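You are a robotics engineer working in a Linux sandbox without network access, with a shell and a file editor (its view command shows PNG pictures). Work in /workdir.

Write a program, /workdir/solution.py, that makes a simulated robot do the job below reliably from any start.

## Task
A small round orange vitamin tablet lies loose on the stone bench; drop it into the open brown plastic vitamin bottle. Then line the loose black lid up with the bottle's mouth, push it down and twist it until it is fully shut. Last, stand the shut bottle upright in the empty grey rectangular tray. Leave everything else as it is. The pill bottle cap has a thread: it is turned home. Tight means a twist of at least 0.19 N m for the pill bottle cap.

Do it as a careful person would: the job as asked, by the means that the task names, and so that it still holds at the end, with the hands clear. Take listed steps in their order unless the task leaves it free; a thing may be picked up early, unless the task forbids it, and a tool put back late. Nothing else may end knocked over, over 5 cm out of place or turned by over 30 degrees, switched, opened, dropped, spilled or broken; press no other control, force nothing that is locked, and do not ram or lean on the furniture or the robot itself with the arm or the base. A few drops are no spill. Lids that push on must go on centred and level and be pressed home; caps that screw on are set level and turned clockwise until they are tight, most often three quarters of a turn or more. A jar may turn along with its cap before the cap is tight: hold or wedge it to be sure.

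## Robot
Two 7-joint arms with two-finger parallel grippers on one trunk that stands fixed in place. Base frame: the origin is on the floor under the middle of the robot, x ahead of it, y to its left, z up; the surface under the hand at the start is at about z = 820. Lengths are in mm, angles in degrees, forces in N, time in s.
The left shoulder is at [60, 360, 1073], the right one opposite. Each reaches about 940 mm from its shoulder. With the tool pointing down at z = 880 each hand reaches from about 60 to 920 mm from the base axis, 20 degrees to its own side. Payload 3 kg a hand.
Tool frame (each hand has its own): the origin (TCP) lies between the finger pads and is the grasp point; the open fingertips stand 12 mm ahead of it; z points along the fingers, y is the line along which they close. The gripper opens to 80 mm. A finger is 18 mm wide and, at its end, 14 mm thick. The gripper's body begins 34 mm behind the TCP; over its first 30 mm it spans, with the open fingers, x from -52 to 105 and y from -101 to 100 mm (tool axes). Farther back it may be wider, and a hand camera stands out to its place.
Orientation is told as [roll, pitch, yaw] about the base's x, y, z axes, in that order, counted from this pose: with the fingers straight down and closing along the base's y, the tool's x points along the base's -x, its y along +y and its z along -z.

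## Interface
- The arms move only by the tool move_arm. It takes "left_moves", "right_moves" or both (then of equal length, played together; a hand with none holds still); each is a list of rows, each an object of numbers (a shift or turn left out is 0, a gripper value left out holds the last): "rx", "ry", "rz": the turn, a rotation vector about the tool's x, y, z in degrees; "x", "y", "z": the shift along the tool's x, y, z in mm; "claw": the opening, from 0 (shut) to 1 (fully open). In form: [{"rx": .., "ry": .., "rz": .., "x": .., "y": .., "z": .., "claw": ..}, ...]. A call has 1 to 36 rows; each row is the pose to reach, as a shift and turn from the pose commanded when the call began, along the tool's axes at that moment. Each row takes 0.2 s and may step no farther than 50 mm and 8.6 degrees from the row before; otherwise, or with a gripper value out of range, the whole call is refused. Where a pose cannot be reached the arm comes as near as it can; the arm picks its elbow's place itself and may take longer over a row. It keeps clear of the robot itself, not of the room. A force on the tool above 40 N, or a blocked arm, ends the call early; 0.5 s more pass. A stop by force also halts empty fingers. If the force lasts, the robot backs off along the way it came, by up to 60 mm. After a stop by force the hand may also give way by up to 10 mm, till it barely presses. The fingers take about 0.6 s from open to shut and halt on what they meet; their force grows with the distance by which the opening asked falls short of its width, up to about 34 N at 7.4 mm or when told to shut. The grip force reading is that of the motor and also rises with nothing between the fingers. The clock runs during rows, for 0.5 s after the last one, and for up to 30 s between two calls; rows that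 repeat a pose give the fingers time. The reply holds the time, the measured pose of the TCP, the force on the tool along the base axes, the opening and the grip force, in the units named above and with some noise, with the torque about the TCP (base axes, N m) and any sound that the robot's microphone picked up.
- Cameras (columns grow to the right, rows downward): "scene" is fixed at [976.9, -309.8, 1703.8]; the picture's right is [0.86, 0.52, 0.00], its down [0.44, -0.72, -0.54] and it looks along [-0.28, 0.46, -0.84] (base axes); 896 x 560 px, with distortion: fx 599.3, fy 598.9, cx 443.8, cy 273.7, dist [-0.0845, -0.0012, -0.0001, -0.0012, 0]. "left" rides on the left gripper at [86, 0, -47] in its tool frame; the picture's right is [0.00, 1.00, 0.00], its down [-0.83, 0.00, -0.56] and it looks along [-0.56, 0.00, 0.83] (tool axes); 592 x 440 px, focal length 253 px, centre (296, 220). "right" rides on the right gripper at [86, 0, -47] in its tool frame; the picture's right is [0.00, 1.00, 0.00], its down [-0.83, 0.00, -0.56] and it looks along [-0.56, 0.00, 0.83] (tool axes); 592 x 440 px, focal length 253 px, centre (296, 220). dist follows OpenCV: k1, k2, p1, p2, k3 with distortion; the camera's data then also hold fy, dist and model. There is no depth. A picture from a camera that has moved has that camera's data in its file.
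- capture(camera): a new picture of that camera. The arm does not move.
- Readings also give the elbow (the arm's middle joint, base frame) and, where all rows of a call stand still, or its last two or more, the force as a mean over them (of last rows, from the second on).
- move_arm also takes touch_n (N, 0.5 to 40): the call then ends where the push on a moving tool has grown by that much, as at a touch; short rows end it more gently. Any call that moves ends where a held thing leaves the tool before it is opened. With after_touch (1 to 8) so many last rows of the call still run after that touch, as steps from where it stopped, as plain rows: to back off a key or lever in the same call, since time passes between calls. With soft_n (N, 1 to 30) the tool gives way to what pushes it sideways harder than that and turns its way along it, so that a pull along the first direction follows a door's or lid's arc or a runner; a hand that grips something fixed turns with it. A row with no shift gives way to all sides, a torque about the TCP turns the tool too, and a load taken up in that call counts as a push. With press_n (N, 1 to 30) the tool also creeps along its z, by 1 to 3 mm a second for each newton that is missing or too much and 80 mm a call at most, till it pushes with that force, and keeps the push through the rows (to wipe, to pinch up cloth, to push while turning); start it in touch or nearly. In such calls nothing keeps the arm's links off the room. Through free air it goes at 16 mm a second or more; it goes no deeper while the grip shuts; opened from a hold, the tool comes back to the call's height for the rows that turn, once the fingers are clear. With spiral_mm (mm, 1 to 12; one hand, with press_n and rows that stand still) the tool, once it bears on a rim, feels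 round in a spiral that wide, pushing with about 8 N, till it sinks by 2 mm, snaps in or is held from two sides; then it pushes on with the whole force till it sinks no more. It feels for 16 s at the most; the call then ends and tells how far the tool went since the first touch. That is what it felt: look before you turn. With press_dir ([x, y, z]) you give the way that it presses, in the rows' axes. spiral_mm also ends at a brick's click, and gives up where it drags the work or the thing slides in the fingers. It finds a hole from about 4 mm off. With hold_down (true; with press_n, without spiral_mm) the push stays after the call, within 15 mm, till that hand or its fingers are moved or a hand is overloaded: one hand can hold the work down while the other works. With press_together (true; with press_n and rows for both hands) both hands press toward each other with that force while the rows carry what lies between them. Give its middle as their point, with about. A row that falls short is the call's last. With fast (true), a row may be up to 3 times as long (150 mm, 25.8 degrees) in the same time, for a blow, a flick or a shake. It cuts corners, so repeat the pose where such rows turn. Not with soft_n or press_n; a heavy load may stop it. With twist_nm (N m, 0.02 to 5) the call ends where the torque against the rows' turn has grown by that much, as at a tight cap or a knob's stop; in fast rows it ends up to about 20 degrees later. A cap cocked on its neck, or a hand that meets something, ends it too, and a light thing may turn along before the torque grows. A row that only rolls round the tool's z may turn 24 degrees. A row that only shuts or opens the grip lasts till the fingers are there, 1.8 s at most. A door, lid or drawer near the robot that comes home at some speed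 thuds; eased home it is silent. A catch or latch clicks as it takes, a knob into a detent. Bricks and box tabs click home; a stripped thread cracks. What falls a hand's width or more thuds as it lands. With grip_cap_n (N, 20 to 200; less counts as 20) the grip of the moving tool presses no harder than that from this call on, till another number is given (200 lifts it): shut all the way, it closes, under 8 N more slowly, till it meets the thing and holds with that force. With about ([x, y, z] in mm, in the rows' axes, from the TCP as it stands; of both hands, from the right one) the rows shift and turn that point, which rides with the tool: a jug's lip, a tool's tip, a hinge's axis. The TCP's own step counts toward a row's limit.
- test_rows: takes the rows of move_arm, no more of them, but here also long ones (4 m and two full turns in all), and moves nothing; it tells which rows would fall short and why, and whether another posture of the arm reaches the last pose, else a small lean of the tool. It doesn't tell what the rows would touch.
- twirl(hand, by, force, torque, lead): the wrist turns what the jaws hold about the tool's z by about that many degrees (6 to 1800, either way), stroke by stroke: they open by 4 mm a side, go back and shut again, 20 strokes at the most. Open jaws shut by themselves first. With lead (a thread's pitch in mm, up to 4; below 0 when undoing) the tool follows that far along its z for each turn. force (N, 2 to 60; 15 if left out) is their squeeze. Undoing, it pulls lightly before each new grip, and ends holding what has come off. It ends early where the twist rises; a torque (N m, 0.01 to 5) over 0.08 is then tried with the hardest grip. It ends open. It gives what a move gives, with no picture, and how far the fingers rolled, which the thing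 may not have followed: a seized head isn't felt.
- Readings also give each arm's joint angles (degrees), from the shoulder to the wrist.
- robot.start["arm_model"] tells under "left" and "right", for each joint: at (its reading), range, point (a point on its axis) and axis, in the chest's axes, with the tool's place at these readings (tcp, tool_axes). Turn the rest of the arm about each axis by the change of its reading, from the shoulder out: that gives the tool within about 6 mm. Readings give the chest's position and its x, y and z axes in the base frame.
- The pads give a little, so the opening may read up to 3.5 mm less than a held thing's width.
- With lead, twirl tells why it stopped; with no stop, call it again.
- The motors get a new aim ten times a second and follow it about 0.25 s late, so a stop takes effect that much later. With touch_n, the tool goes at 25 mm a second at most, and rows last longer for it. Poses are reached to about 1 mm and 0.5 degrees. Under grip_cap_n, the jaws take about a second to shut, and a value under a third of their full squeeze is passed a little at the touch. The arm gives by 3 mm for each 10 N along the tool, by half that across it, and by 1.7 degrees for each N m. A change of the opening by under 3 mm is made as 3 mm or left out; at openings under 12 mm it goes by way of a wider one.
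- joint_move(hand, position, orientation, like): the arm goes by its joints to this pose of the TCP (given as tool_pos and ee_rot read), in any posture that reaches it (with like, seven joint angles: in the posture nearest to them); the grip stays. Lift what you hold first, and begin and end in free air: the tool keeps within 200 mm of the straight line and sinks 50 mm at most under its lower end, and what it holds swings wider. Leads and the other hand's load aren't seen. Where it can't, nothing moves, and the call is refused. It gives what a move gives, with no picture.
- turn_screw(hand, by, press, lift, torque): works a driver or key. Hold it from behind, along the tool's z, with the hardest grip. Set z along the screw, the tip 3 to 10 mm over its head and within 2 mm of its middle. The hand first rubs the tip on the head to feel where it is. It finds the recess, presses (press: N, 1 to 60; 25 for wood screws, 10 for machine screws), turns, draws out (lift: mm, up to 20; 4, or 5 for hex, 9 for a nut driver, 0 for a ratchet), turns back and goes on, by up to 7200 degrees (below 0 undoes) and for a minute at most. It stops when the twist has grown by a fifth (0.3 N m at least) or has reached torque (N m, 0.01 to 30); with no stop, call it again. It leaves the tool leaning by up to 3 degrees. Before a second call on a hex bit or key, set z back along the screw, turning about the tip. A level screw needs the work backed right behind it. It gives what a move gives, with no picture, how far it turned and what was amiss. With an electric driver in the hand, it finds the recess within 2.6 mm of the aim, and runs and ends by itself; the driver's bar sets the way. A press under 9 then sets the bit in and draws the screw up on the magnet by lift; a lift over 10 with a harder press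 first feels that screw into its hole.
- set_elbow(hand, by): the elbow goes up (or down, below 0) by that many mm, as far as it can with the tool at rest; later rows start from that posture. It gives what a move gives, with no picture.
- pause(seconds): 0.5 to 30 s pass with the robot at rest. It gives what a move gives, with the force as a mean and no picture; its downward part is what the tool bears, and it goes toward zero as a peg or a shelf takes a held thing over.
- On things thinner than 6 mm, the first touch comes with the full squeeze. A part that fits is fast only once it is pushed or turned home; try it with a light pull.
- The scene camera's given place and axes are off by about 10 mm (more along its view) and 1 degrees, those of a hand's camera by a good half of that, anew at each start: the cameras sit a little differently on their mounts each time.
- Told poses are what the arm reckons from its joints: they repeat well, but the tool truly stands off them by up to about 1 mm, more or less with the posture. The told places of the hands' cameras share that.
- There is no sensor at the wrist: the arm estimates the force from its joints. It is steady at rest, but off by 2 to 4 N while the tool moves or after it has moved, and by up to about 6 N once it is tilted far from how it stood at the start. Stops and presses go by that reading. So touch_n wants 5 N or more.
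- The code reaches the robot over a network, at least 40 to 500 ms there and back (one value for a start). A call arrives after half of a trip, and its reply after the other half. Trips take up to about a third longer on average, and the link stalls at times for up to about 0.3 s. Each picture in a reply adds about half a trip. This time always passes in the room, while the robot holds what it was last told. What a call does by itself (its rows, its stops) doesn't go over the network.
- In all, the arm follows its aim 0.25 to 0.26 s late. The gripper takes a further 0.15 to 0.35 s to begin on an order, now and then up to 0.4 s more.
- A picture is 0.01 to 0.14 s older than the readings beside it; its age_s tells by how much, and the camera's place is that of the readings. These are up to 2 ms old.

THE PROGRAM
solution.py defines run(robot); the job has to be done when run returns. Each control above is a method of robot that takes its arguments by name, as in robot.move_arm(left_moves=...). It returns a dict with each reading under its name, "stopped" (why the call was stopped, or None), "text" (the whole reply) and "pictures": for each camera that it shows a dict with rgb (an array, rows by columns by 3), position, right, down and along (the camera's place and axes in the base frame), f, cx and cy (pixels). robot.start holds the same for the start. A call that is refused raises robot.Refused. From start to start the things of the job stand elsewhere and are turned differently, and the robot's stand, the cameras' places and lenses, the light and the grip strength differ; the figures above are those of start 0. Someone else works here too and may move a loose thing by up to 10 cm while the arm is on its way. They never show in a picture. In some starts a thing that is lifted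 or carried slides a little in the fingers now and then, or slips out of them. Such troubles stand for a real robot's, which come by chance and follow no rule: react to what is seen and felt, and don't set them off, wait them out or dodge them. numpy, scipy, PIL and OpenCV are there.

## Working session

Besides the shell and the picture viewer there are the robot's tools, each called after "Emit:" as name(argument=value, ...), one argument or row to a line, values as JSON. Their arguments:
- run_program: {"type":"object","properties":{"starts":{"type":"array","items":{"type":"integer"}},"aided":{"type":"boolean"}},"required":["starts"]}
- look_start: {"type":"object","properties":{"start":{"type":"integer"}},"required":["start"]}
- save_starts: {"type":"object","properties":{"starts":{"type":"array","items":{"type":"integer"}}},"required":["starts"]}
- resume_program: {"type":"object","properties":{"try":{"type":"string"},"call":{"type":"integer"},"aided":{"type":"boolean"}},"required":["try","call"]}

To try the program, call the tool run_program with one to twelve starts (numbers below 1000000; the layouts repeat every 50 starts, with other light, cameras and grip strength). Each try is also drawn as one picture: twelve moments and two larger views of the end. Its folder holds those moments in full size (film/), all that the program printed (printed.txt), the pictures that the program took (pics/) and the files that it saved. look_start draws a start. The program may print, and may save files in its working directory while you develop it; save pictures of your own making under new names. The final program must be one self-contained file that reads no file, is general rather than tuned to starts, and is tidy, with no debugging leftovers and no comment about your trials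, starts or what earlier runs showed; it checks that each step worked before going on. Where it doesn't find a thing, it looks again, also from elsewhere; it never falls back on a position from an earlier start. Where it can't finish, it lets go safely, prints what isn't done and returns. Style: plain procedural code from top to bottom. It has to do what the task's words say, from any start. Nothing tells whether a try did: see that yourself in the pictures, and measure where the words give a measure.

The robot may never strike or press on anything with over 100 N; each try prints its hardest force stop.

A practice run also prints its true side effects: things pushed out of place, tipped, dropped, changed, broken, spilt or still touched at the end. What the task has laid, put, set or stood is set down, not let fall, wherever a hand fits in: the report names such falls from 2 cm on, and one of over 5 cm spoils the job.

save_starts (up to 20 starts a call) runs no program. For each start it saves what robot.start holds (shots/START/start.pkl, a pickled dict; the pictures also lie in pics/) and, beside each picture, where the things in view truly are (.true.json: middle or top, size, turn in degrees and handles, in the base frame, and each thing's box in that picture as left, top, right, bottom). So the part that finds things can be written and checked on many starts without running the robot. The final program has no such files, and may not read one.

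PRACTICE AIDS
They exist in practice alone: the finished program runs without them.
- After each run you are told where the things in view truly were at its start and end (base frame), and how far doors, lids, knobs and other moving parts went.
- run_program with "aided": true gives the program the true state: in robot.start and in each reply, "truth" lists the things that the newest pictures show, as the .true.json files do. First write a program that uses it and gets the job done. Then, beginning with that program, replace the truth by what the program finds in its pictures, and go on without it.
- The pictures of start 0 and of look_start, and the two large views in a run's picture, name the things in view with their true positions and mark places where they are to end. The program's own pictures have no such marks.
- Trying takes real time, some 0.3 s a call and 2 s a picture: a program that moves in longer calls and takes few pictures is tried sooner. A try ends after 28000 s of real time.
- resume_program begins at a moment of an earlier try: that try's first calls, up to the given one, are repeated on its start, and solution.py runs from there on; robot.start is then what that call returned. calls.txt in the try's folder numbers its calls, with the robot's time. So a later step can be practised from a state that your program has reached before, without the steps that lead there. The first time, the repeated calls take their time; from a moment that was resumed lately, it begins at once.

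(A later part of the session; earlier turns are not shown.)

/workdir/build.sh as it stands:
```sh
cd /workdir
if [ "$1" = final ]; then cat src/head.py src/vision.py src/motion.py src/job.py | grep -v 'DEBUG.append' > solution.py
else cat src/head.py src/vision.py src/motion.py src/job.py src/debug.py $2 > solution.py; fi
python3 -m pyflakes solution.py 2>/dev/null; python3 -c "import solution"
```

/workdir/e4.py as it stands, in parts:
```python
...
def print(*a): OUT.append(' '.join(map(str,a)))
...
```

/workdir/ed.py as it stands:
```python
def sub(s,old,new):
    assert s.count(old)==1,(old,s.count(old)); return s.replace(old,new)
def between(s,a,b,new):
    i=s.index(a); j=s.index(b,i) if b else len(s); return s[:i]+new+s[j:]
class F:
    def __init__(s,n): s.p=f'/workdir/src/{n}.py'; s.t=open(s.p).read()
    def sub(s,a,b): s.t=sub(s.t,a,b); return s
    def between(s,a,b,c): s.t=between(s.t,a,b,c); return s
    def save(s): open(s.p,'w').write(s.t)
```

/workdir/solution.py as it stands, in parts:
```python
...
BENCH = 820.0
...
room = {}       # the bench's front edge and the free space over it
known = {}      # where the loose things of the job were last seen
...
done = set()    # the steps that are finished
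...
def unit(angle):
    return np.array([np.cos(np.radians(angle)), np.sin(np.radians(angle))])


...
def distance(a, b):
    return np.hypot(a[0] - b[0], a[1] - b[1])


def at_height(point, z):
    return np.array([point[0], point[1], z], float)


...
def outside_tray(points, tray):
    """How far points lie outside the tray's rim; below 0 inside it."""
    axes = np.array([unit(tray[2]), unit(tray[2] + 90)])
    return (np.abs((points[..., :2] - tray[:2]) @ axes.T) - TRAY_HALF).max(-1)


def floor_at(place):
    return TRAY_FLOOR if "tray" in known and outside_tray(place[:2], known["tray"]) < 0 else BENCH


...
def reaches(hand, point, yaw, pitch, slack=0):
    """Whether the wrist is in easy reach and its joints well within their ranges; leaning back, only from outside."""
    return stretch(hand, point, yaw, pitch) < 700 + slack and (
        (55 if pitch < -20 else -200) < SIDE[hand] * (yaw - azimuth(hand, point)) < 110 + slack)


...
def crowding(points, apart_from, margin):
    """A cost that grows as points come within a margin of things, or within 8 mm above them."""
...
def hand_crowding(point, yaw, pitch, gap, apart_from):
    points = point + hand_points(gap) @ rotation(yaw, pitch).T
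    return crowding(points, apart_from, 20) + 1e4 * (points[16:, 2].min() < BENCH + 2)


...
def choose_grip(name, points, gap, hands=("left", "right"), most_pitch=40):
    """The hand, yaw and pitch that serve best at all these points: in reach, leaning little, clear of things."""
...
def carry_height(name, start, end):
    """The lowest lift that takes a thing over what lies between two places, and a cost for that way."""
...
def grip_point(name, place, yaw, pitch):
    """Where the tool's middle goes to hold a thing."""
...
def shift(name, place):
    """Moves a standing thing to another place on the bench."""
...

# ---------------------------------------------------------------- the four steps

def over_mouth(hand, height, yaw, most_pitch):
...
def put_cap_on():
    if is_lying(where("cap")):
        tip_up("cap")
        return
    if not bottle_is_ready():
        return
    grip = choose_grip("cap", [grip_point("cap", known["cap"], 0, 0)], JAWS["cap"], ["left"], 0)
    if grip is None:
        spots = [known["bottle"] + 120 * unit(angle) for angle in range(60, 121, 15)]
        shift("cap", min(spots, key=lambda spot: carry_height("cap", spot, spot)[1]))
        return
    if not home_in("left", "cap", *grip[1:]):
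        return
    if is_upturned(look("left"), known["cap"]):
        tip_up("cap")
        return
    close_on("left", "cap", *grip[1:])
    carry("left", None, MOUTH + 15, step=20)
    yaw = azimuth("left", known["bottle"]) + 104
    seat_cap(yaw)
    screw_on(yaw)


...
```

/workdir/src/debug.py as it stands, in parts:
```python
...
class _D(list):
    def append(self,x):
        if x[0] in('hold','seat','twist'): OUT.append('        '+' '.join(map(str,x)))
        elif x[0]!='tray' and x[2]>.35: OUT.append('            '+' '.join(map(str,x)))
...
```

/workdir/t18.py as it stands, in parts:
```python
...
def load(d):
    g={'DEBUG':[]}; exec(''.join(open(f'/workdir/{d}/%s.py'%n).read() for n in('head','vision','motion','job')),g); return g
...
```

Emit:
run_program(
  starts=[38,39,40,41,42,43,44,45,46,47,48,49],
)

```text
start 38: the program ran to its end; ended at 281 s after 153 calls; force stops 0; side effects: none; picture: runs/047_start38/film.png
truly, at the start (base frame, mm): chewable tablet middle [573.0, -190.0, 823.0], turned 16.0 degrees; pill bottle middle [797.0, 71.0, 860.0], turned -49.0 degrees; unit2 drawer3 in tray top [653.0, 266.0, 824.0], turned 127.0 degrees; drawer tray middle [653.0, 266.0, 837.0], turned 127.0 degrees; pill bottle cap middle [680.0, 80.0, 828.0], turned 90.0 degrees
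truly, at the end (base frame, mm): pill bottle middle [652.0, 267.0, 864.0], turned -75.0 degrees; unit2 drawer3 in tray top [653.0, 266.0, 824.0], turned 127.0 degrees; pill bottle cap middle [652.0, 267.0, 899.0], turned -106.0 degrees; drawer tray middle [653.0, 266.0, 837.0], turned 127.0 degrees
truly, parts that move: cosmetics fridge door turns from 0 (shut) to 110 (open) degrees: 0 at the start, 0 to 0 on the way, 0 at the end; face care drawer slides from 0 (shut) to 390 (open) mm: 0 at the start, 0 to 0 on the way, 0 at the end; steamer switch turns from -10 (shut) to 10 (open) degrees: -10 at the start, -10 to -10 on the way, -10 at the end; lipstick drawer slides from 0 (shut) to 390 (open) mm: 0 at the start, 0 to 0 on the way, 0 at the end; hand care drawer slides from 0 (shut) to 390 (open) mm: 0 at the start, 0 to 0 on the way, 0 at the end; ultrasonic start button slides from 0 (shut) to 3 (open) mm: -0 at the start, -0 to -0 on the way, -0 at the end; wax heat dial turns from 0 (shut) to 160 (open) degrees: 0 at the start, 0 to 0 on the way, 0 at the end; wax warmer lid turns from 0 (shut) to 105 (open) degrees: -0 at the start, -0 to -0 on the way, -0 at the end
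The cap is tight: the twist reads 0.84 N m.
The shut bottle stands in the tray with the tablet in it.

start 39: the program ran to its end; ended at 305 s after 183 calls; force stops 0; side effects: none; picture: runs/047_start39/film.png
truly, at the start (base frame, mm): chewable tablet middle [720.0, -60.0, 823.0], turned -161.0 degrees; pill bottle middle [794.0, -121.0, 860.0], turned -20.0 degrees; unit2 drawer3 in tray top [705.0, 277.0, 824.0], turned -61.0 degrees; drawer tray middle [705.0, 277.0, 837.0], turned -61.0 degrees; pill bottle cap middle [730.0, 80.0, 828.0], turned 90.0 degrees
truly, at the end (base frame, mm): pill bottle middle [704.0, 278.0, 864.0], turned -45.0 degrees; unit2 drawer3 in tray top [705.0, 277.0, 824.0], turned -61.0 degrees; pill bottle cap middle [704.0, 278.0, 899.0], turned -116.0 degrees; drawer tray middle [705.0, 277.0, 837.0], turned -61.0 degrees
truly, parts that move: face care drawer slides from 0 (shut) to 390 (open) mm: 0 at the start, 0 to 0 on the way, 0 at the end; cosmetics fridge door turns from 0 (shut) to 110 (open) degrees: 0 at the start, 0 to 0 on the way, 0 at the end; lipstick drawer slides from 0 (shut) to 390 (open) mm: 0 at the start, 0 to 0 on the way, 0 at the end; hand care drawer slides from 0 (shut) to 390 (open) mm: 0 at the start, 0 to 0 on the way, 0 at the end; steamer switch turns from -10 (shut) to 10 (open) degrees: -10 at the start, -10 to -10 on the way, -10 at the end; wax heat dial turns from 0 (shut) to 160 (open) degrees: 0 at the start, 0 to 0 on the way, 0 at the end; foot care drawer slides from 0 (shut) to 390 (open) mm: 0 at the start, 0 to 0 on the way, 0 at the end; ultrasonic start button slides from 0 (shut) to 3 (open) mm: -0 at the start, -0 to -0 on the way, -0 at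 the end
Setback: the bottle slipped out of the fingers
The cap is tight: the twist reads 0.67 N m.
The shut bottle stands in the tray with the tablet in it.

start 40: the program ran to its end; ended at 275 s after 148 calls; force stops 0; side effects: none; picture: runs/047_start40/film.png
truly, at the start (base frame, mm): chewable tablet middle [771.0, -125.0, 823.0], turned -87.0 degrees; pill bottle middle [705.0, -271.0, 860.0], turned -95.0 degrees; unit2 drawer3 in tray top [659.0, 459.0, 824.0], turned 150.0 degrees; pill bottle cap middle [680.0, 80.0, 828.0], turned 90.0 degrees
truly, at the end (base frame, mm): pill bottle middle [661.0, 460.0, 864.0], turned -109.0 degrees; unit2 drawer3 in tray top [659.0, 459.0, 824.0], turned 150.0 degrees; pill bottle cap middle [661.0, 460.0, 899.0], turned -102.0 degrees; drawer tray middle [659.0, 459.0, 837.0], turned 150.0 degrees
truly, parts that move: cosmetics fridge door turns from 0 (shut) to 110 (open) degrees: 0 at the start, 0 to 0 on the way, 0 at the end; face care drawer slides from 0 (shut) to 390 (open) mm: 0 at the start, 0 to 0 on the way, 0 at the end; steamer switch turns from -10 (shut) to 10 (open) degrees: -10 at the start, -10 to -10 on the way, -10 at the end; ultrasonic start button slides from 0 (shut) to 3 (open) mm: -0 at the start, -0 to -0 on the way, -0 at the end; lipstick drawer slides from 0 (shut) to 390 (open) mm: 0 at the start, 0 to 0 on the way, 0 at the end; hand care drawer slides from 0 (shut) to 390 (open) mm: 0 at the start, 0 to 0 on the way, 0 at the end; wax heat dial turns from 0 (shut) to 160 (open) degrees: 0 at the start, 0 to 0 on the way, 0 at the end; steamer lid turns from 0 (shut) to 105 (open) degrees: -0 at the start, -0 to -0 on the way, -0 at the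 end
The cap is tight: the twist reads 0.63 N m.
The shut bottle stands in the tray with the tablet in it.

start 41: the program ran to its end; ended at 329 s after 204 calls; force stops 0; side effects: none; picture: runs/047_start41/film.png
truly, at the start (base frame, mm): chewable tablet middle [790.0, -170.0, 823.0], turned -4.0 degrees; pill bottle middle [667.0, 6.0, 860.0], turned -147.0 degrees; unit2 drawer3 in tray top [657.0, 505.0, 824.0], turned -33.0 degrees; pill bottle cap middle [680.0, 130.0, 828.0], turned 90.0 degrees; serum bottle dropper middle [910.0, -310.0, 893.0], turned -100.0 degrees; drawer tray middle [657.0, 505.0, 837.0], turned -33.0 degrees
truly, at the end (base frame, mm): pill bottle middle [656.0, 506.0, 864.0], turned -172.0 degrees; unit2 drawer3 in tray top [657.0, 505.0, 824.0], turned -33.0 degrees; pill bottle cap middle [656.0, 506.0, 899.0], turned -91.0 degrees; drawer tray middle [657.0, 505.0, 837.0], turned -33.0 degrees
truly, parts that move: cosmetics fridge door turns from 0 (shut) to 110 (open) degrees: 0 at the start, 0 to 0 on the way, 0 at the end; face care drawer slides from 0 (shut) to 390 (open) mm: 0 at the start, 0 to 0 on the way, 0 at the end; ultrasonic start button slides from 0 (shut) to 3 (open) mm: -0 at the start, -0 to -0 on the way, -0 at the end; hand care drawer slides from 0 (shut) to 390 (open) mm: 0 at the start, 0 to 0 on the way, 0 at the end; wax heat dial turns from 0 (shut) to 160 (open) degrees: 0 at the start, 0 to 0 on the way, 0 at the end; steamer switch turns from -10 (shut) to 10 (open) degrees: -10 at the start, -10 to -10 on the way, -10 at the end; lipstick drawer slides from 0 (shut) to 390 (open) mm: 0 at the start, 0 to 0 on the way, 0 at the end
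The cap is tight: the twist reads 0.58 N m.
Setback: the bottle slipped out of the fingers
Setback: the bottle slipped out of the fingers
The shut bottle stands in the tray with the tablet in it.

start 42: the program ran to its end; ended at 253 s after 142 calls; force stops 0; side effects: none; picture: runs/047_start42/film.png
truly, at the start (base frame, mm): chewable tablet middle [690.0, -223.0, 823.0], turned 167.0 degrees; pill bottle middle [714.0, -1.0, 860.0], turned -41.0 degrees; unit2 drawer3 in tray top [642.0, 296.0, 824.0], turned 139.0 degrees; drawer tray middle [642.0, 296.0, 837.0], turned 139.0 degrees; pill bottle cap middle [680.0, 80.0, 828.0], turned 90.0 degrees; ring middle [888.0, 359.0, 828.0], turned 90.0 degrees; bangle middle [912.0, 302.0, 831.0], turned 90.0 degrees; wax spatula middle [910.0, 190.0, 821.0], turned 93.0 degrees; trinket dish middle [910.0, 330.0, 829.0], turned 94.0 degrees; wax pot middle [910.0, 100.0, 856.0], turned -90.0 degrees
truly, at the end (base frame, mm): pill bottle middle [641.0, 298.0, 864.0], turned -61.0 degrees; unit2 drawer3 in tray top [642.0, 296.0, 824.0], turned 139.0 degrees; pill bottle cap middle [641.0, 298.0, 899.0], turned -101.0 degrees; drawer tray middle [642.0, 296.0, 837.0], turned 139.0 degrees
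truly, parts that move: cosmetics fridge door turns from 0 (shut) to 110 (open) degrees: 0 at the start, 0 to 0 on the way, 0 at the end; face care drawer slides from 0 (shut) to 390 (open) mm: 0 at the start, 0 to 0 on the way, 0 at the end; steamer switch turns from -10 (shut) to 10 (open) degrees: -10 at the start, -10 to -10 on the way, -10 at the end; ultrasonic start button slides from 0 (shut) to 3 (open) mm: -0 at the start, -0 to -0 on the way, -0 at the end; lipstick drawer slides from 0 (shut) to 390 (open) mm: 0 at the start, 0 to 0 on the way, 0 at the end; hand care drawer slides from 0 (shut) to 390 (open) mm: 0 at the start, 0 to 0 on the way, 0 at the end; wax heat dial turns from 0 (shut) to 160 (open) degrees: 0 at the start, 0 to 0 on the way, 0 at the end
The cap is tight: the twist reads 0.60 N m.
The shut bottle stands in the tray with the tablet in it.

start 43: the program ran to its end; ended at 268 s after 156 calls; force stops 0; side effects: none; picture: runs/047_start43/film.png
truly, at the start (base frame, mm): chewable tablet middle [585.0, -266.0, 823.0], turned 109.0 degrees; pill bottle middle [792.0, -128.0, 860.0], turned -107.0 degrees; unit2 drawer3 in tray top [664.0, 282.0, 824.0], turned -9.0 degrees; pill bottle cap middle [680.0, 130.0, 828.0], turned 90.0 degrees; drawer tray middle [664.0, 282.0, 837.0], turned -9.0 degrees; serum bottle dropper middle [910.0, -310.0, 893.0], turned -100.0 degrees
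truly, at the end (base frame, mm): pill bottle middle [665.0, 281.0, 864.0], turned -138.0 degrees; unit2 drawer3 in tray top [664.0, 282.0, 824.0], turned -9.0 degrees; pill bottle cap middle [665.0, 281.0, 899.0], turned -49.0 degrees; drawer tray middle [664.0, 282.0, 837.0], turned -9.0 degrees
truly, parts that move: cosmetics fridge door turns from 0 (shut) to 110 (open) degrees: 0 at the start, 0 to 0 on the way, 0 at the end; face care drawer slides from 0 (shut) to 390 (open) mm: 0 at the start, 0 to 0 on the way, 0 at the end; ultrasonic start button slides from 0 (shut) to 3 (open) mm: -0 at the start, -0 to -0 on the way, -0 at the end; hand care drawer slides from 0 (shut) to 390 (open) mm: 0 at the start, 0 to 0 on the way, 0 at the end; wax heat dial turns from 0 (shut) to 160 (open) degrees: 0 at the start, 0 to 0 on the way, 0 at the end; steamer switch turns from -10 (shut) to 10 (open) degrees: -10 at the start, -10 to -10 on the way, -10 at the end; mask drawer slides from 0 (shut) to 390 (open) mm: 0 at the start, 0 to 0 on the way, 0 at the end; steamer lid turns from 0 (shut) to 105 (open) degrees: -0 at the start, -0 to -0 on the way, -0 at the end
The cap is tight: the twist reads 0.74 N m.
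The shut bottle stands in the tray with the tablet in it.

start 44: the program ran to its end; ended at 210 s after 138 calls; force stops 0; side effects: none; picture: runs/047_start44/film.png
truly, at the start (base frame, mm): chewable tablet middle [669.0, -26.0, 823.0], turned 79.0 degrees; pill bottle middle [683.0, -109.0, 860.0], turned -133.0 degrees; unit2 drawer3 in tray top [705.0, 352.0, 824.0], turned -131.0 degrees; drawer tray middle [705.0, 352.0, 837.0], turned -131.0 degrees; pill bottle cap middle [730.0, 30.0, 828.0], turned 90.0 degrees
truly, at the end (base frame, mm): pill bottle middle [705.0, 352.0, 864.0], turned -171.0 degrees; unit2 drawer3 in tray top [705.0, 352.0, 824.0], turned -131.0 degrees; pill bottle cap middle [705.0, 352.0, 899.0], turned -125.0 degrees; drawer tray middle [705.0, 352.0, 837.0], turned -131.0 degrees
truly, parts that move: face care drawer slides from 0 (shut) to 390 (open) mm: 0 at the start, 0 to 0 on the way, 0 at the end; hand care drawer slides from 0 (shut) to 390 (open) mm: 0 at the start, 0 to 0 on the way, 0 at the end; lipstick drawer slides from 0 (shut) to 390 (open) mm: 0 at the start, 0 to 0 on the way, 0 at the end; foot care drawer slides from 0 (shut) to 390 (open) mm: 0 at the start, 0 to 0 on the way, 0 at the end; wax heat dial turns from 0 (shut) to 160 (open) degrees: 0 at the start, 0 to 0 on the way, 0 at the end; ultrasonic start button slides from 0 (shut) to 3 (open) mm: -0 at the start, -0 to -0 on the way, -0 at the end
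The cap is tight: the twist reads 0.63 N m.
The shut bottle stands in the tray with the tablet in it.

start 45: the program ran to its end; ended at 354 s after 226 calls; force stops 0; side effects: none; picture: runs/047_start45/film.png
truly, at the start (base frame, mm): chewable tablet middle [724.0, -454.0, 823.0], turned -102.0 degrees; pill bottle middle [708.0, -127.0, 860.0], turned -166.0 degrees; unit2 drawer3 in tray top [706.0, 217.0, 824.0], turned -159.0 degrees; drawer tray middle [706.0, 217.0, 837.0], turned -159.0 degrees; pill bottle cap middle [730.0, 30.0, 828.0], turned 90.0 degrees
truly, at the end (base frame, mm): pill bottle middle [708.0, 218.0, 864.0], turned 106.0 degrees; unit2 drawer3 in tray top [706.0, 217.0, 824.0], turned -159.0 degrees; pill bottle cap middle [708.0, 218.0, 899.0], turned -142.0 degrees; drawer tray middle [706.0, 217.0, 837.0], turned -159.0 degrees
truly, parts that move: face care drawer slides from 0 (shut) to 390 (open) mm: 0 at the start, 0 to 0 on the way, 0 at the end; hand care drawer slides from 0 (shut) to 390 (open) mm: 0 at the start, 0 to 0 on the way, 0 at the end; lipstick drawer slides from 0 (shut) to 390 (open) mm: 0 at the start, 0 to 0 on the way, 0 at the end; wax heat dial turns from 0 (shut) to 160 (open) degrees: 0 at the start, 0 to 0 on the way, 0 at the end; foot care drawer slides from 0 (shut) to 390 (open) mm: 0 at the start, 0 to 0 on the way, 0 at the end; cosmetics fridge door turns from 0 (shut) to 110 (open) degrees: 0 at the start, 0 to 0 on the way, 0 at the end; mask drawer slides from 0 (shut) to 390 (open) mm: 0 at the start, 0 to 0 on the way, 0 at the end
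The cap is tight: the twist reads 0.57 N m.
Setback: the bottle slipped out of the fingers
The shut bottle stands in the tray with the tablet in it.

start 46: the program ran to its end; ended at 289 s after 162 calls; force stops 0; side effects: none; picture: runs/047_start46/film.png
truly, at the start (base frame, mm): chewable tablet middle [707.0, -399.0, 823.0], turned -64.0 degrees; pill bottle middle [763.0, -119.0, 860.0], turned 174.0 degrees; unit2 drawer3 in tray top [627.0, 323.0, 824.0], turned 90.0 degrees; pill bottle cap middle [680.0, 130.0, 828.0], turned 90.0 degrees; drawer tray middle [627.0, 323.0, 837.0], turned 90.0 degrees; serum bottle dropper middle [910.0, -310.0, 893.0], turned -100.0 degrees; serum bottle middle [910.0, -310.0, 852.0], turned -100.0 degrees
truly, at the end (base frame, mm): pill bottle middle [626.0, 323.0, 864.0], turned 123.0 degrees; unit2 drawer3 in tray top [627.0, 323.0, 824.0], turned 90.0 degrees; pill bottle cap middle [626.0, 323.0, 899.0], turned -140.0 degrees; drawer tray middle [627.0, 323.0, 837.0], turned 90.0 degrees
truly, parts that move: cosmetics fridge door turns from 0 (shut) to 110 (open) degrees: 0 at the start, 0 to 0 on the way, 0 at the end; face care drawer slides from 0 (shut) to 390 (open) mm: 0 at the start, 0 to 0 on the way, 0 at the end; ultrasonic start button slides from 0 (shut) to 3 (open) mm: -0 at the start, -0 to -0 on the way, -0 at the end; hand care drawer slides from 0 (shut) to 390 (open) mm: 0 at the start, 0 to 0 on the way, 0 at the end; wax heat dial turns from 0 (shut) to 160 (open) degrees: 0 at the start, 0 to 0 on the way, 0 at the end; steamer switch turns from -10 (shut) to 10 (open) degrees: -10 at the start, -10 to -10 on the way, -10 at the end; steamer lid turns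 from 0 (shut) to 105 (open) degrees: -0 at the start, -0 to -0 on the way, -0 at the end; wax warmer lid turns from 0 (shut) to 105 (open) degrees: -0 at the start, -0 to -0 on the way, -0 at the end
The cap is tight: the twist reads 0.64 N m.
The shut bottle stands in the tray with the tablet in it.

start 47: the program ran to its end; ended at 266 s after 155 calls; force stops 0; side effects: none; picture: runs/047_start47/film.png
truly, at the start (base frame, mm): chewable tablet middle [694.0, -188.0, 823.0], turned -114.0 degrees; pill bottle middle [775.0, -198.0, 860.0], turned -136.0 degrees; unit2 drawer3 in tray top [718.0, 152.0, 824.0], turned -102.0 degrees; drawer tray middle [718.0, 152.0, 837.0], turned -102.0 degrees; pill bottle cap middle [730.0, -70.0, 828.0], turned 90.0 degrees
truly, at the end (base frame, mm): pill bottle middle [718.0, 151.0, 864.0], turned -157.0 degrees; unit2 drawer3 in tray top [718.0, 152.0, 824.0], turned -102.0 degrees; pill bottle cap middle [718.0, 151.0, 899.0], turned -77.0 degrees; drawer tray middle [718.0, 152.0, 837.0], turned -102.0 degrees
truly, parts that move: hand care drawer slides from 0 (shut) to 390 (open) mm: 0 at the start, 0 to 0 on the way, 0 at the end; lipstick drawer slides from 0 (shut) to 390 (open) mm: 0 at the start, 0 to 0 on the way, 0 at the end; wax heat dial turns from 0 (shut) to 160 (open) degrees: 0 at the start, 0 to 0 on the way, 0 at the end; foot care drawer slides from 0 (shut) to 390 (open) mm: 0 at the start, 0 to 0 on the way, 0 at the end; ultrasonic start button slides from 0 (shut) to 3 (open) mm: -0 at the start, -0 to -0 on the way, -0 at the end
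The cap is tight: the twist reads 0.59 N m.
The shut bottle stands in the tray with the tablet in it.

start 48: the program ran to its end; ended at 343 s after 208 calls; force stops 0; side effects: none; picture: runs/047_start48/film.png
truly, at the start (base frame, mm): chewable tablet middle [564.0, -160.0, 823.0], turned 104.0 degrees; pill bottle middle [800.0, -24.0, 860.0], turned -124.0 degrees; unit2 drawer3 in tray top [663.0, 419.0, 824.0], turned 43.0 degrees; pill bottle cap middle [680.0, 80.0, 828.0], turned 90.0 degrees; drawer tray middle [663.0, 419.0, 837.0], turned 43.0 degrees
truly, at the end (base frame, mm): pill bottle middle [664.0, 418.0, 864.0], turned 0.0 degrees; unit2 drawer3 in tray top [663.0, 419.0, 824.0], turned 43.0 degrees; pill bottle cap middle [664.0, 418.0, 899.0], turned 43.0 degrees; drawer tray middle [663.0, 419.0, 837.0], turned 43.0 degrees
truly, parts that move: cosmetics fridge door turns from 0 (shut) to 110 (open) degrees: 0 at the start, 0 to 0 on the way, 0 at the end; face care drawer slides from 0 (shut) to 390 (open) mm: 0 at the start, 0 to 0 on the way, 0 at the end; steamer switch turns from -10 (shut) to 10 (open) degrees: -10 at the start, -10 to -10 on the way, -10 at the end; ultrasonic start button slides from 0 (shut) to 3 (open) mm: -0 at the start, -0 to -0 on the way, -0 at the end; lipstick drawer slides from 0 (shut) to 390 (open) mm: 0 at the start, 0 to 0 on the way, 0 at the end; hand care drawer slides from 0 (shut) to 390 (open) mm: 0 at the start, 0 to 0 on the way, 0 at the end; wax heat dial turns from 0 (shut) to 160 (open) degrees: 0 at the start, 0 to 0 on the way, 0 at the end; wax warmer lid turns from 0 (shut) to 105 (open) degrees: -0 at the start, -0 to -0 on the way, -0 at the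 end
The cap is tight: the twist reads 0.58 N m.
Setback: the bottle slipped out of the fingers
The shut bottle stands in the tray with the tablet in it.

start 49: the program ran to its end; ended at 256 s after 147 calls; force stops 0; side effects: none; picture: runs/047_start49/film.png
truly, at the start (base frame, mm): chewable tablet middle [658.0, -375.0, 823.0], turned -4.0 degrees; pill bottle middle [776.0, 161.0, 860.0], turned 26.0 degrees; unit2 drawer3 in tray top [704.0, 488.0, 824.0], turned 133.0 degrees; serum bottle dropper middle [910.0, -360.0, 893.0], turned -100.0 degrees; pill bottle cap middle [680.0, 80.0, 828.0], turned 90.0 degrees; face cloth middle [938.0, -178.0, 823.0], its own corners [[1044.0, -274.0, 823.0], [1036.0, -77.0, 823.0], [837.0, -84.0, 823.0], [846.0, -282.0, 823.0]], 100% lying open; serum bottle middle [910.0, -360.0, 852.0], turned -100.0 degrees
truly, at the end (base frame, mm): pill bottle middle [703.0, 487.0, 864.0], turned 8.0 degrees; unit2 drawer3 in tray top [704.0, 488.0, 824.0], turned 133.0 degrees; pill bottle cap middle [703.0, 487.0, 899.0], turned -98.0 degrees; drawer tray middle [704.0, 488.0, 837.0], turned 133.0 degrees
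truly, parts that move: cosmetics fridge door turns from 0 (shut) to 110 (open) degrees: 0 at the start, 0 to 0 on the way, 0 at the end; face care drawer slides from 0 (shut) to 390 (open) mm: 0 at the start, 0 to 0 on the way, 0 at the end; steamer switch turns from -10 (shut) to 10 (open) degrees: -10 at the start, -10 to -10 on the way, -10 at the end; ultrasonic start button slides from 0 (shut) to 3 (open) mm: -0 at the start, -0 to -0 on the way, -0 at the end; lipstick drawer slides from 0 (shut) to 390 (open) mm: 0 at the start, 0 to 0 on the way, 0 at the end; hand care drawer slides from 0 (shut) to 390 (open) mm: 0 at the start, 0 to 0 on the way, 0 at the end; wax heat dial turns from 0 (shut) to 160 (open) degrees: 0 at the start, 0 to 0 on the way, 0 at the end; foot care drawer slides from 0 (shut) to 390 (open) mm: 0 at the start, 0 to 0 on the way, 0 at the end
The cap is tight: the twist reads 0.69 N m.
The shut bottle stands in the tray with the tablet in it.
```

```bash
cd /workdir && ls runs/047_start38/pics | head -80 | tr '\n' ' '; echo; cat $(ls runs/047_start38/pics/*left.json | tail -1) | head -c 700; echo; cat > turned2.py <<'EOF'
"""usage: turned2.py run,capx,capy,b0,b1,c1: cap turn from the hand camera's poses (final build)"""
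import sys,glob,json,numpy as np
for a in sys.argv[1:]:
    run,*v=a.split(','); cx,cy,b0,b1,c1=map(float,v)
    P=[]
    for f in sorted(glob.glob(f'runs/{run}/pics/*_left.json')):
        j=json.load(open(f)); r,d,al=(np.array(j[k]) for k in('right','down','along')); p=np.array(j['position'])
        tx=-0.83*d-0.56*al; tz=-0.56*d+0.83*al; tcp=p-86*tx+47*tz
        P.append((tcp,np.degrees(np.arctan2(r[1],r[0]))-90))
    i=max(k for k,(t,y) in enumerate(P) if np.hypot(t[0]-cx,t[1]-cy)<8 and t[2]<885)
    rel=90-b0+P[i+1][1]-P[i][1]
    print(run,'turned',round((rel-(c1-b1))%360),P[i+1][0].round())
EOF
python3 turned2.py 047_start38,680,80,-49,-75,-106 047_start39,730,80,-20,-45,-116 047_start40,680,80,-95,-109,-102 047_start41,680,130,-147,-172,-91 047_start42,680,80,-41,-61,-101 047_start43,680,130,-107,-138,-49 047_start44,730,30,-133,-171,-125 047_start45,730,30,-166,106,-142 047_start46,680,130,174,123,-140 047_start47,730,-70,-136,-157,-77 047_start48,680,80,-124,0,43 047_start49,680,80,26,8,-98
python3 - <<'EOF'
from PIL import Image, ImageDraw
import glob
out=Image.new('RGB',(1920,900))
for i,s in enumerate(range(38,50)):
    im=Image.open(sorted(glob.glob(f'/workdir/runs/047_start{s}/film/*.png'))[-1]).convert('RGB').resize((480,300),Image.LANCZOS)
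    ImageDraw.Draw(im).text((4,4),str(s),fill=(255,0,0)); out.paste(im,(480*(i%4),300*(i//4)))
out.save('/workdir/v/a.png')
EOF
```

```text
000_left.json 000_left.png 000_right.json 000_right.png 000_scene.json 000_scene.png 003_right.json 003_right.png 006_right.json 006_right.png 008_right.json 008_right.png 011_right.json 011_right.png 013_right.json 013_right.png 017_left.json 017_left.png 020_left.json 020_left.png 022_left.json 022_left.png 025_left.json 025_left.png 027_left.json 027_left.png 031_left.json 031_left.png 033_left.json 033_left.png 054_right.json 054_right.png 056_right.json 056_right.png 066_right.json 066_right.png 067_right.json 067_right.png 069_right.json 069_right.png 074_right.json 074_right.png 079_left.json 079_left.png 082_left.json 082_left.png 083_left.json 083_left.png 089_left.json 089_left.png 090_left.json 090_left.png 103_left.json 103_left.png 107_left.json 107_left.png 115_right.json 115_right.png 158_left.json 158_left.png 161_left.json 161_left.png 163_left.json 163_left.png 172_left.json 172_left.png 182_left.json 182_left.png 183_left.json 183_left.png 
{"position": [497.8, 292.8, 1086.7], "right": [0.1574, 0.9876, 0.0027], "down": [0.8159, -0.1315, 0.5632], "along": [0.5565, -0.0865, -0.8264], "f": 253.1, "cx": 296.0, "cy": 220.0, "age_s": 0.015}
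047_start38 turned 270 [740.  -4. 966.]
047_start39 turned 269 [ 666. -124.  965.]
047_start40 turned 270 [680. -95. 965.]
047_start41 turned 269 [667.   6. 965.]
047_start42 turned 271 [715.  -1. 965.]
047_start43 turned 269 [709. -64. 965.]
047_start44 turned 270 [ 684. -109.  966.]
047_start45 turned 270 [696. -80. 965.]
047_start46 turned 270 [710. -65. 964.]
047_start47 turned 144 [772. 141. 932.]
047_start48 turned 270 [739. -20. 965.]
047_start49 turned 269 [727.  -5. 965.]
```

View /workdir/v/a.png

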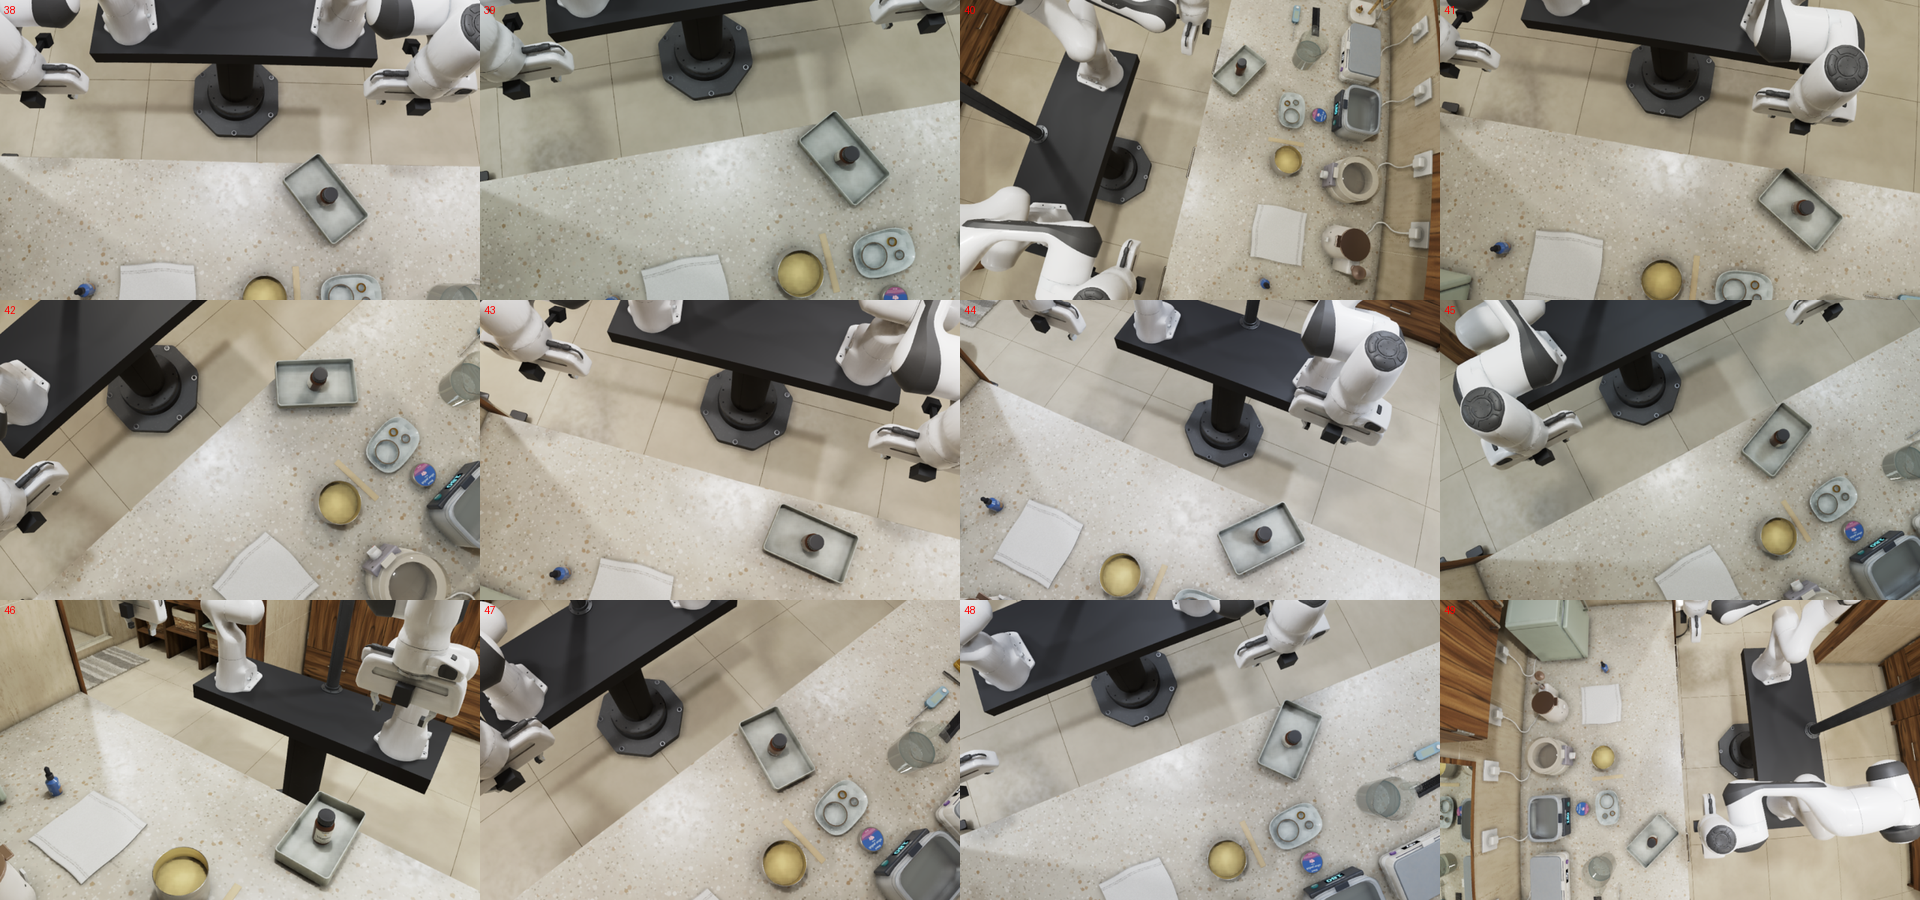

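```bash
cd /workdir && python3 - <<'EOF'
import glob,json,numpy as np
for f in sorted(glob.glob('runs/047_start47/pics/*_left.json')+glob.glob('runs/047_start47/pics/*_right.json'))[12:]:
    j=json.load(open(f)); r,d,al=(np.array(j[k]) for k in('right','down','along')); p=np.array(j['position'])
    tx=-0.83*d-0.56*al; tz=-0.56*d+0.83*al; tcp=p-86*tx+47*tz
    print(f[-14:],tcp.round(),round(np.degrees(np.arctan2(r[1],r[0]))-90), round(np.degrees(np.arccos(min(1,-tz[2])))))
EOF
```

```text
032_right.json [ 775. -198.  991.] 21 0
035_right.json [ 775. -197.  937.] 21 0
054_right.json [ 694. -188.  924.] 15 0
057_right.json [ 694. -187.  870.] 15 0
066_right.json [741.  26. 945.] 29 0
067_right.json [741.  26. 945.] 29 0
069_right.json [740.  25. 919.] 29 0
074_right.json [ 735.   24. 1001.] 29 0
/080_left.json [725. -64. 929.] -45 3
/082_left.json [729. -68. 874.] -45 3
/096_left.json [772. 141. 932.] -47 0
/098_left.json [772. 141. 878.] -47 0
/099_left.json [772. 141. 878.] -47 0
/105_left.json [740.  26. 965.] 78 0
/106_left.json [740.  26. 966.] 78 0
/118_left.json [738.  27. 950.] -186 0
/123_left.json [739.  26. 964.] -74 0
130_right.json [741. -41. 887.] -90 75
/163_left.json [ 651.  173. 1039.] -18 0
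/167_left.json [742.  25. 995.] -22 0
/169_left.json [737.  25. 940.] -22 0
/174_left.json [716. 152. 958.] -22 0
/185_left.json [ 651.  173. 1040.] -18 0
/186_left.json [ 652.  173. 1040.] -18 0
```

View /workdir/runs/047_start47/film.png

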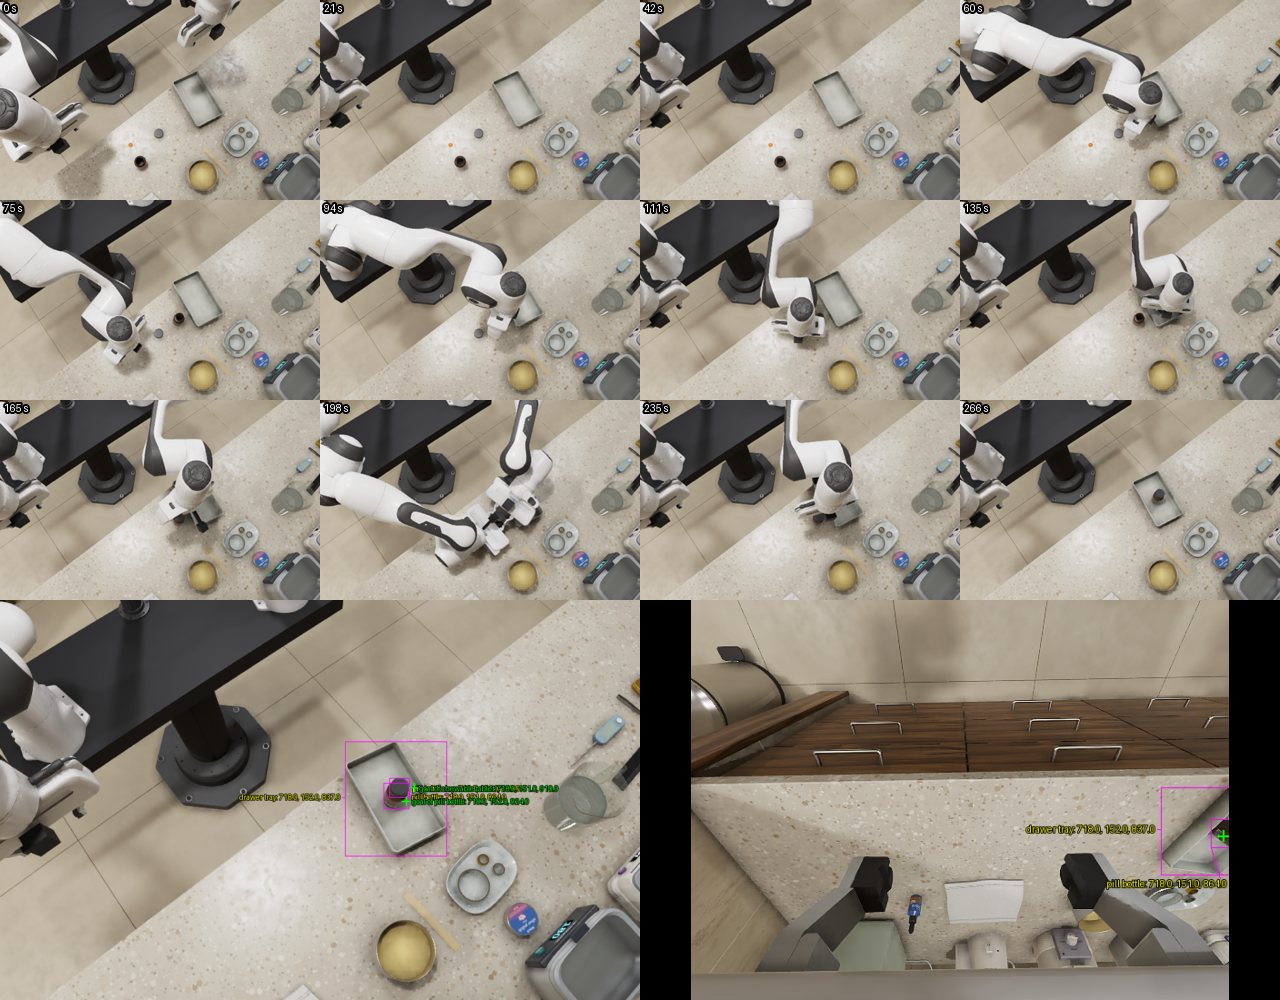

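```bash
cd /workdir && cat vis.py | head -20; python3 - <<'EOF'
from ed import *
F('job').sub('''        spots = [known["bottle"] + 120 * unit(angle) for angle in range(60, 121, 15)]
        shift("cap", min(spots, key=lambda spot: carry_height("cap", spot, spot)[1]))
''','''        shift("cap", spot_for_cap())
''').sub('''# ---------------------------------------------------------------- the four steps
''','''def spot_for_cap():
    """A free place to bring the cap to, so that the left hand can take it from straight above."""
    def cost(spot):
        return (crowding(at_height(spot, BENCH)[None], ["cap"], 55) + carry_height("cap", known["cap"], spot)[1]
                + 10 * max(100 - distance(spot, known["bottle"]), 0) + 0.3 * distance(spot, known["cap"])
                + max(room["front"] + 110 - spot[0], 0) + 100 * (floor_at(spot) > BENCH))

    spots = itertools.product(range(int(room["front"]) + 60, 761, 15), range(-150, 301, 15))
    return min((np.array(spot, float) for spot in spots if reaches("left", at_height(spot, BENCH), 0, 0)), key=cost)


# ---------------------------------------------------------------- the four steps
''').save()
EOF
sh build.sh; cat > t24.py <<'EOF'
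import pickle,glob,time,numpy as np
import solution as S
rng=np.random.default_rng(0)
bad=n=0; T=0; worst=[]
for f in sorted(glob.glob('runs/04[034]_*/log.pkl')+glob.glob('runs/03[89]_*/log.pkl')):
    L=pickle.load(open(f,'rb')); S.room.clear(); S.room.update(L['room'])
    v=[v for v in L['views'] if 'tablet in' in v['done'] and 'cap on' not in v['done'] and {'cap','bottle','tray'}<=set(v['known']) and len(v['known']['bottle'])==2]
    if not v: continue
    S.done.clear(); S.done.add('tablet in')
    for k in range(6):
        S.known.clear(); S.known.update(v[0]['known'])
        cap=np.array([rng.uniform(S.room['front']+30,830),rng.uniform(-450,0)])
        if S.distance(cap,S.known['bottle'])<60: continue
        S.known['cap']=cap
        if S.choose_grip('cap',[S.grip_point('cap',cap,0,0)],54,['left'],0): continue
        t=time.time(); spot=S.spot_for_cap(); T=max(T,time.time()-t); n+=1
        g=S.choose_grip('cap',[S.grip_point('cap',p,0,0) for p in(cap,spot)],54)
        S.known['cap']=spot
        g2=S.choose_grip('cap',[S.grip_point('cap',spot,0,0)],54,['left'],0)
        c=None if g2 is None else S.hand_crowding(S.grip_point('cap',spot,0,0),g2[1],0,54,['cap'])
        worst.append((round(float(S.outside_tray(spot,S.known['tray']))),round(S.distance(spot,S.known['bottle'])),spot[0]-S.room['front'],g[2] if g else -1))
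        if g is None or g2 is None or c>20: bad+=1; print(f[5:18],cap.round(),spot,g,g2,c)
print(n,bad,T,np.min(worst,0),np.max(worst,0))
EOF
python3 t24.py
```

```text
DEBUG=[]
exec(''.join(open('/workdir/src/%s.py'%n).read() for n in('head','vision','motion','job')))
292 0 0.13619422912597656 [107.  99.  60.   0.] [496. 175. 195.  32.]
```

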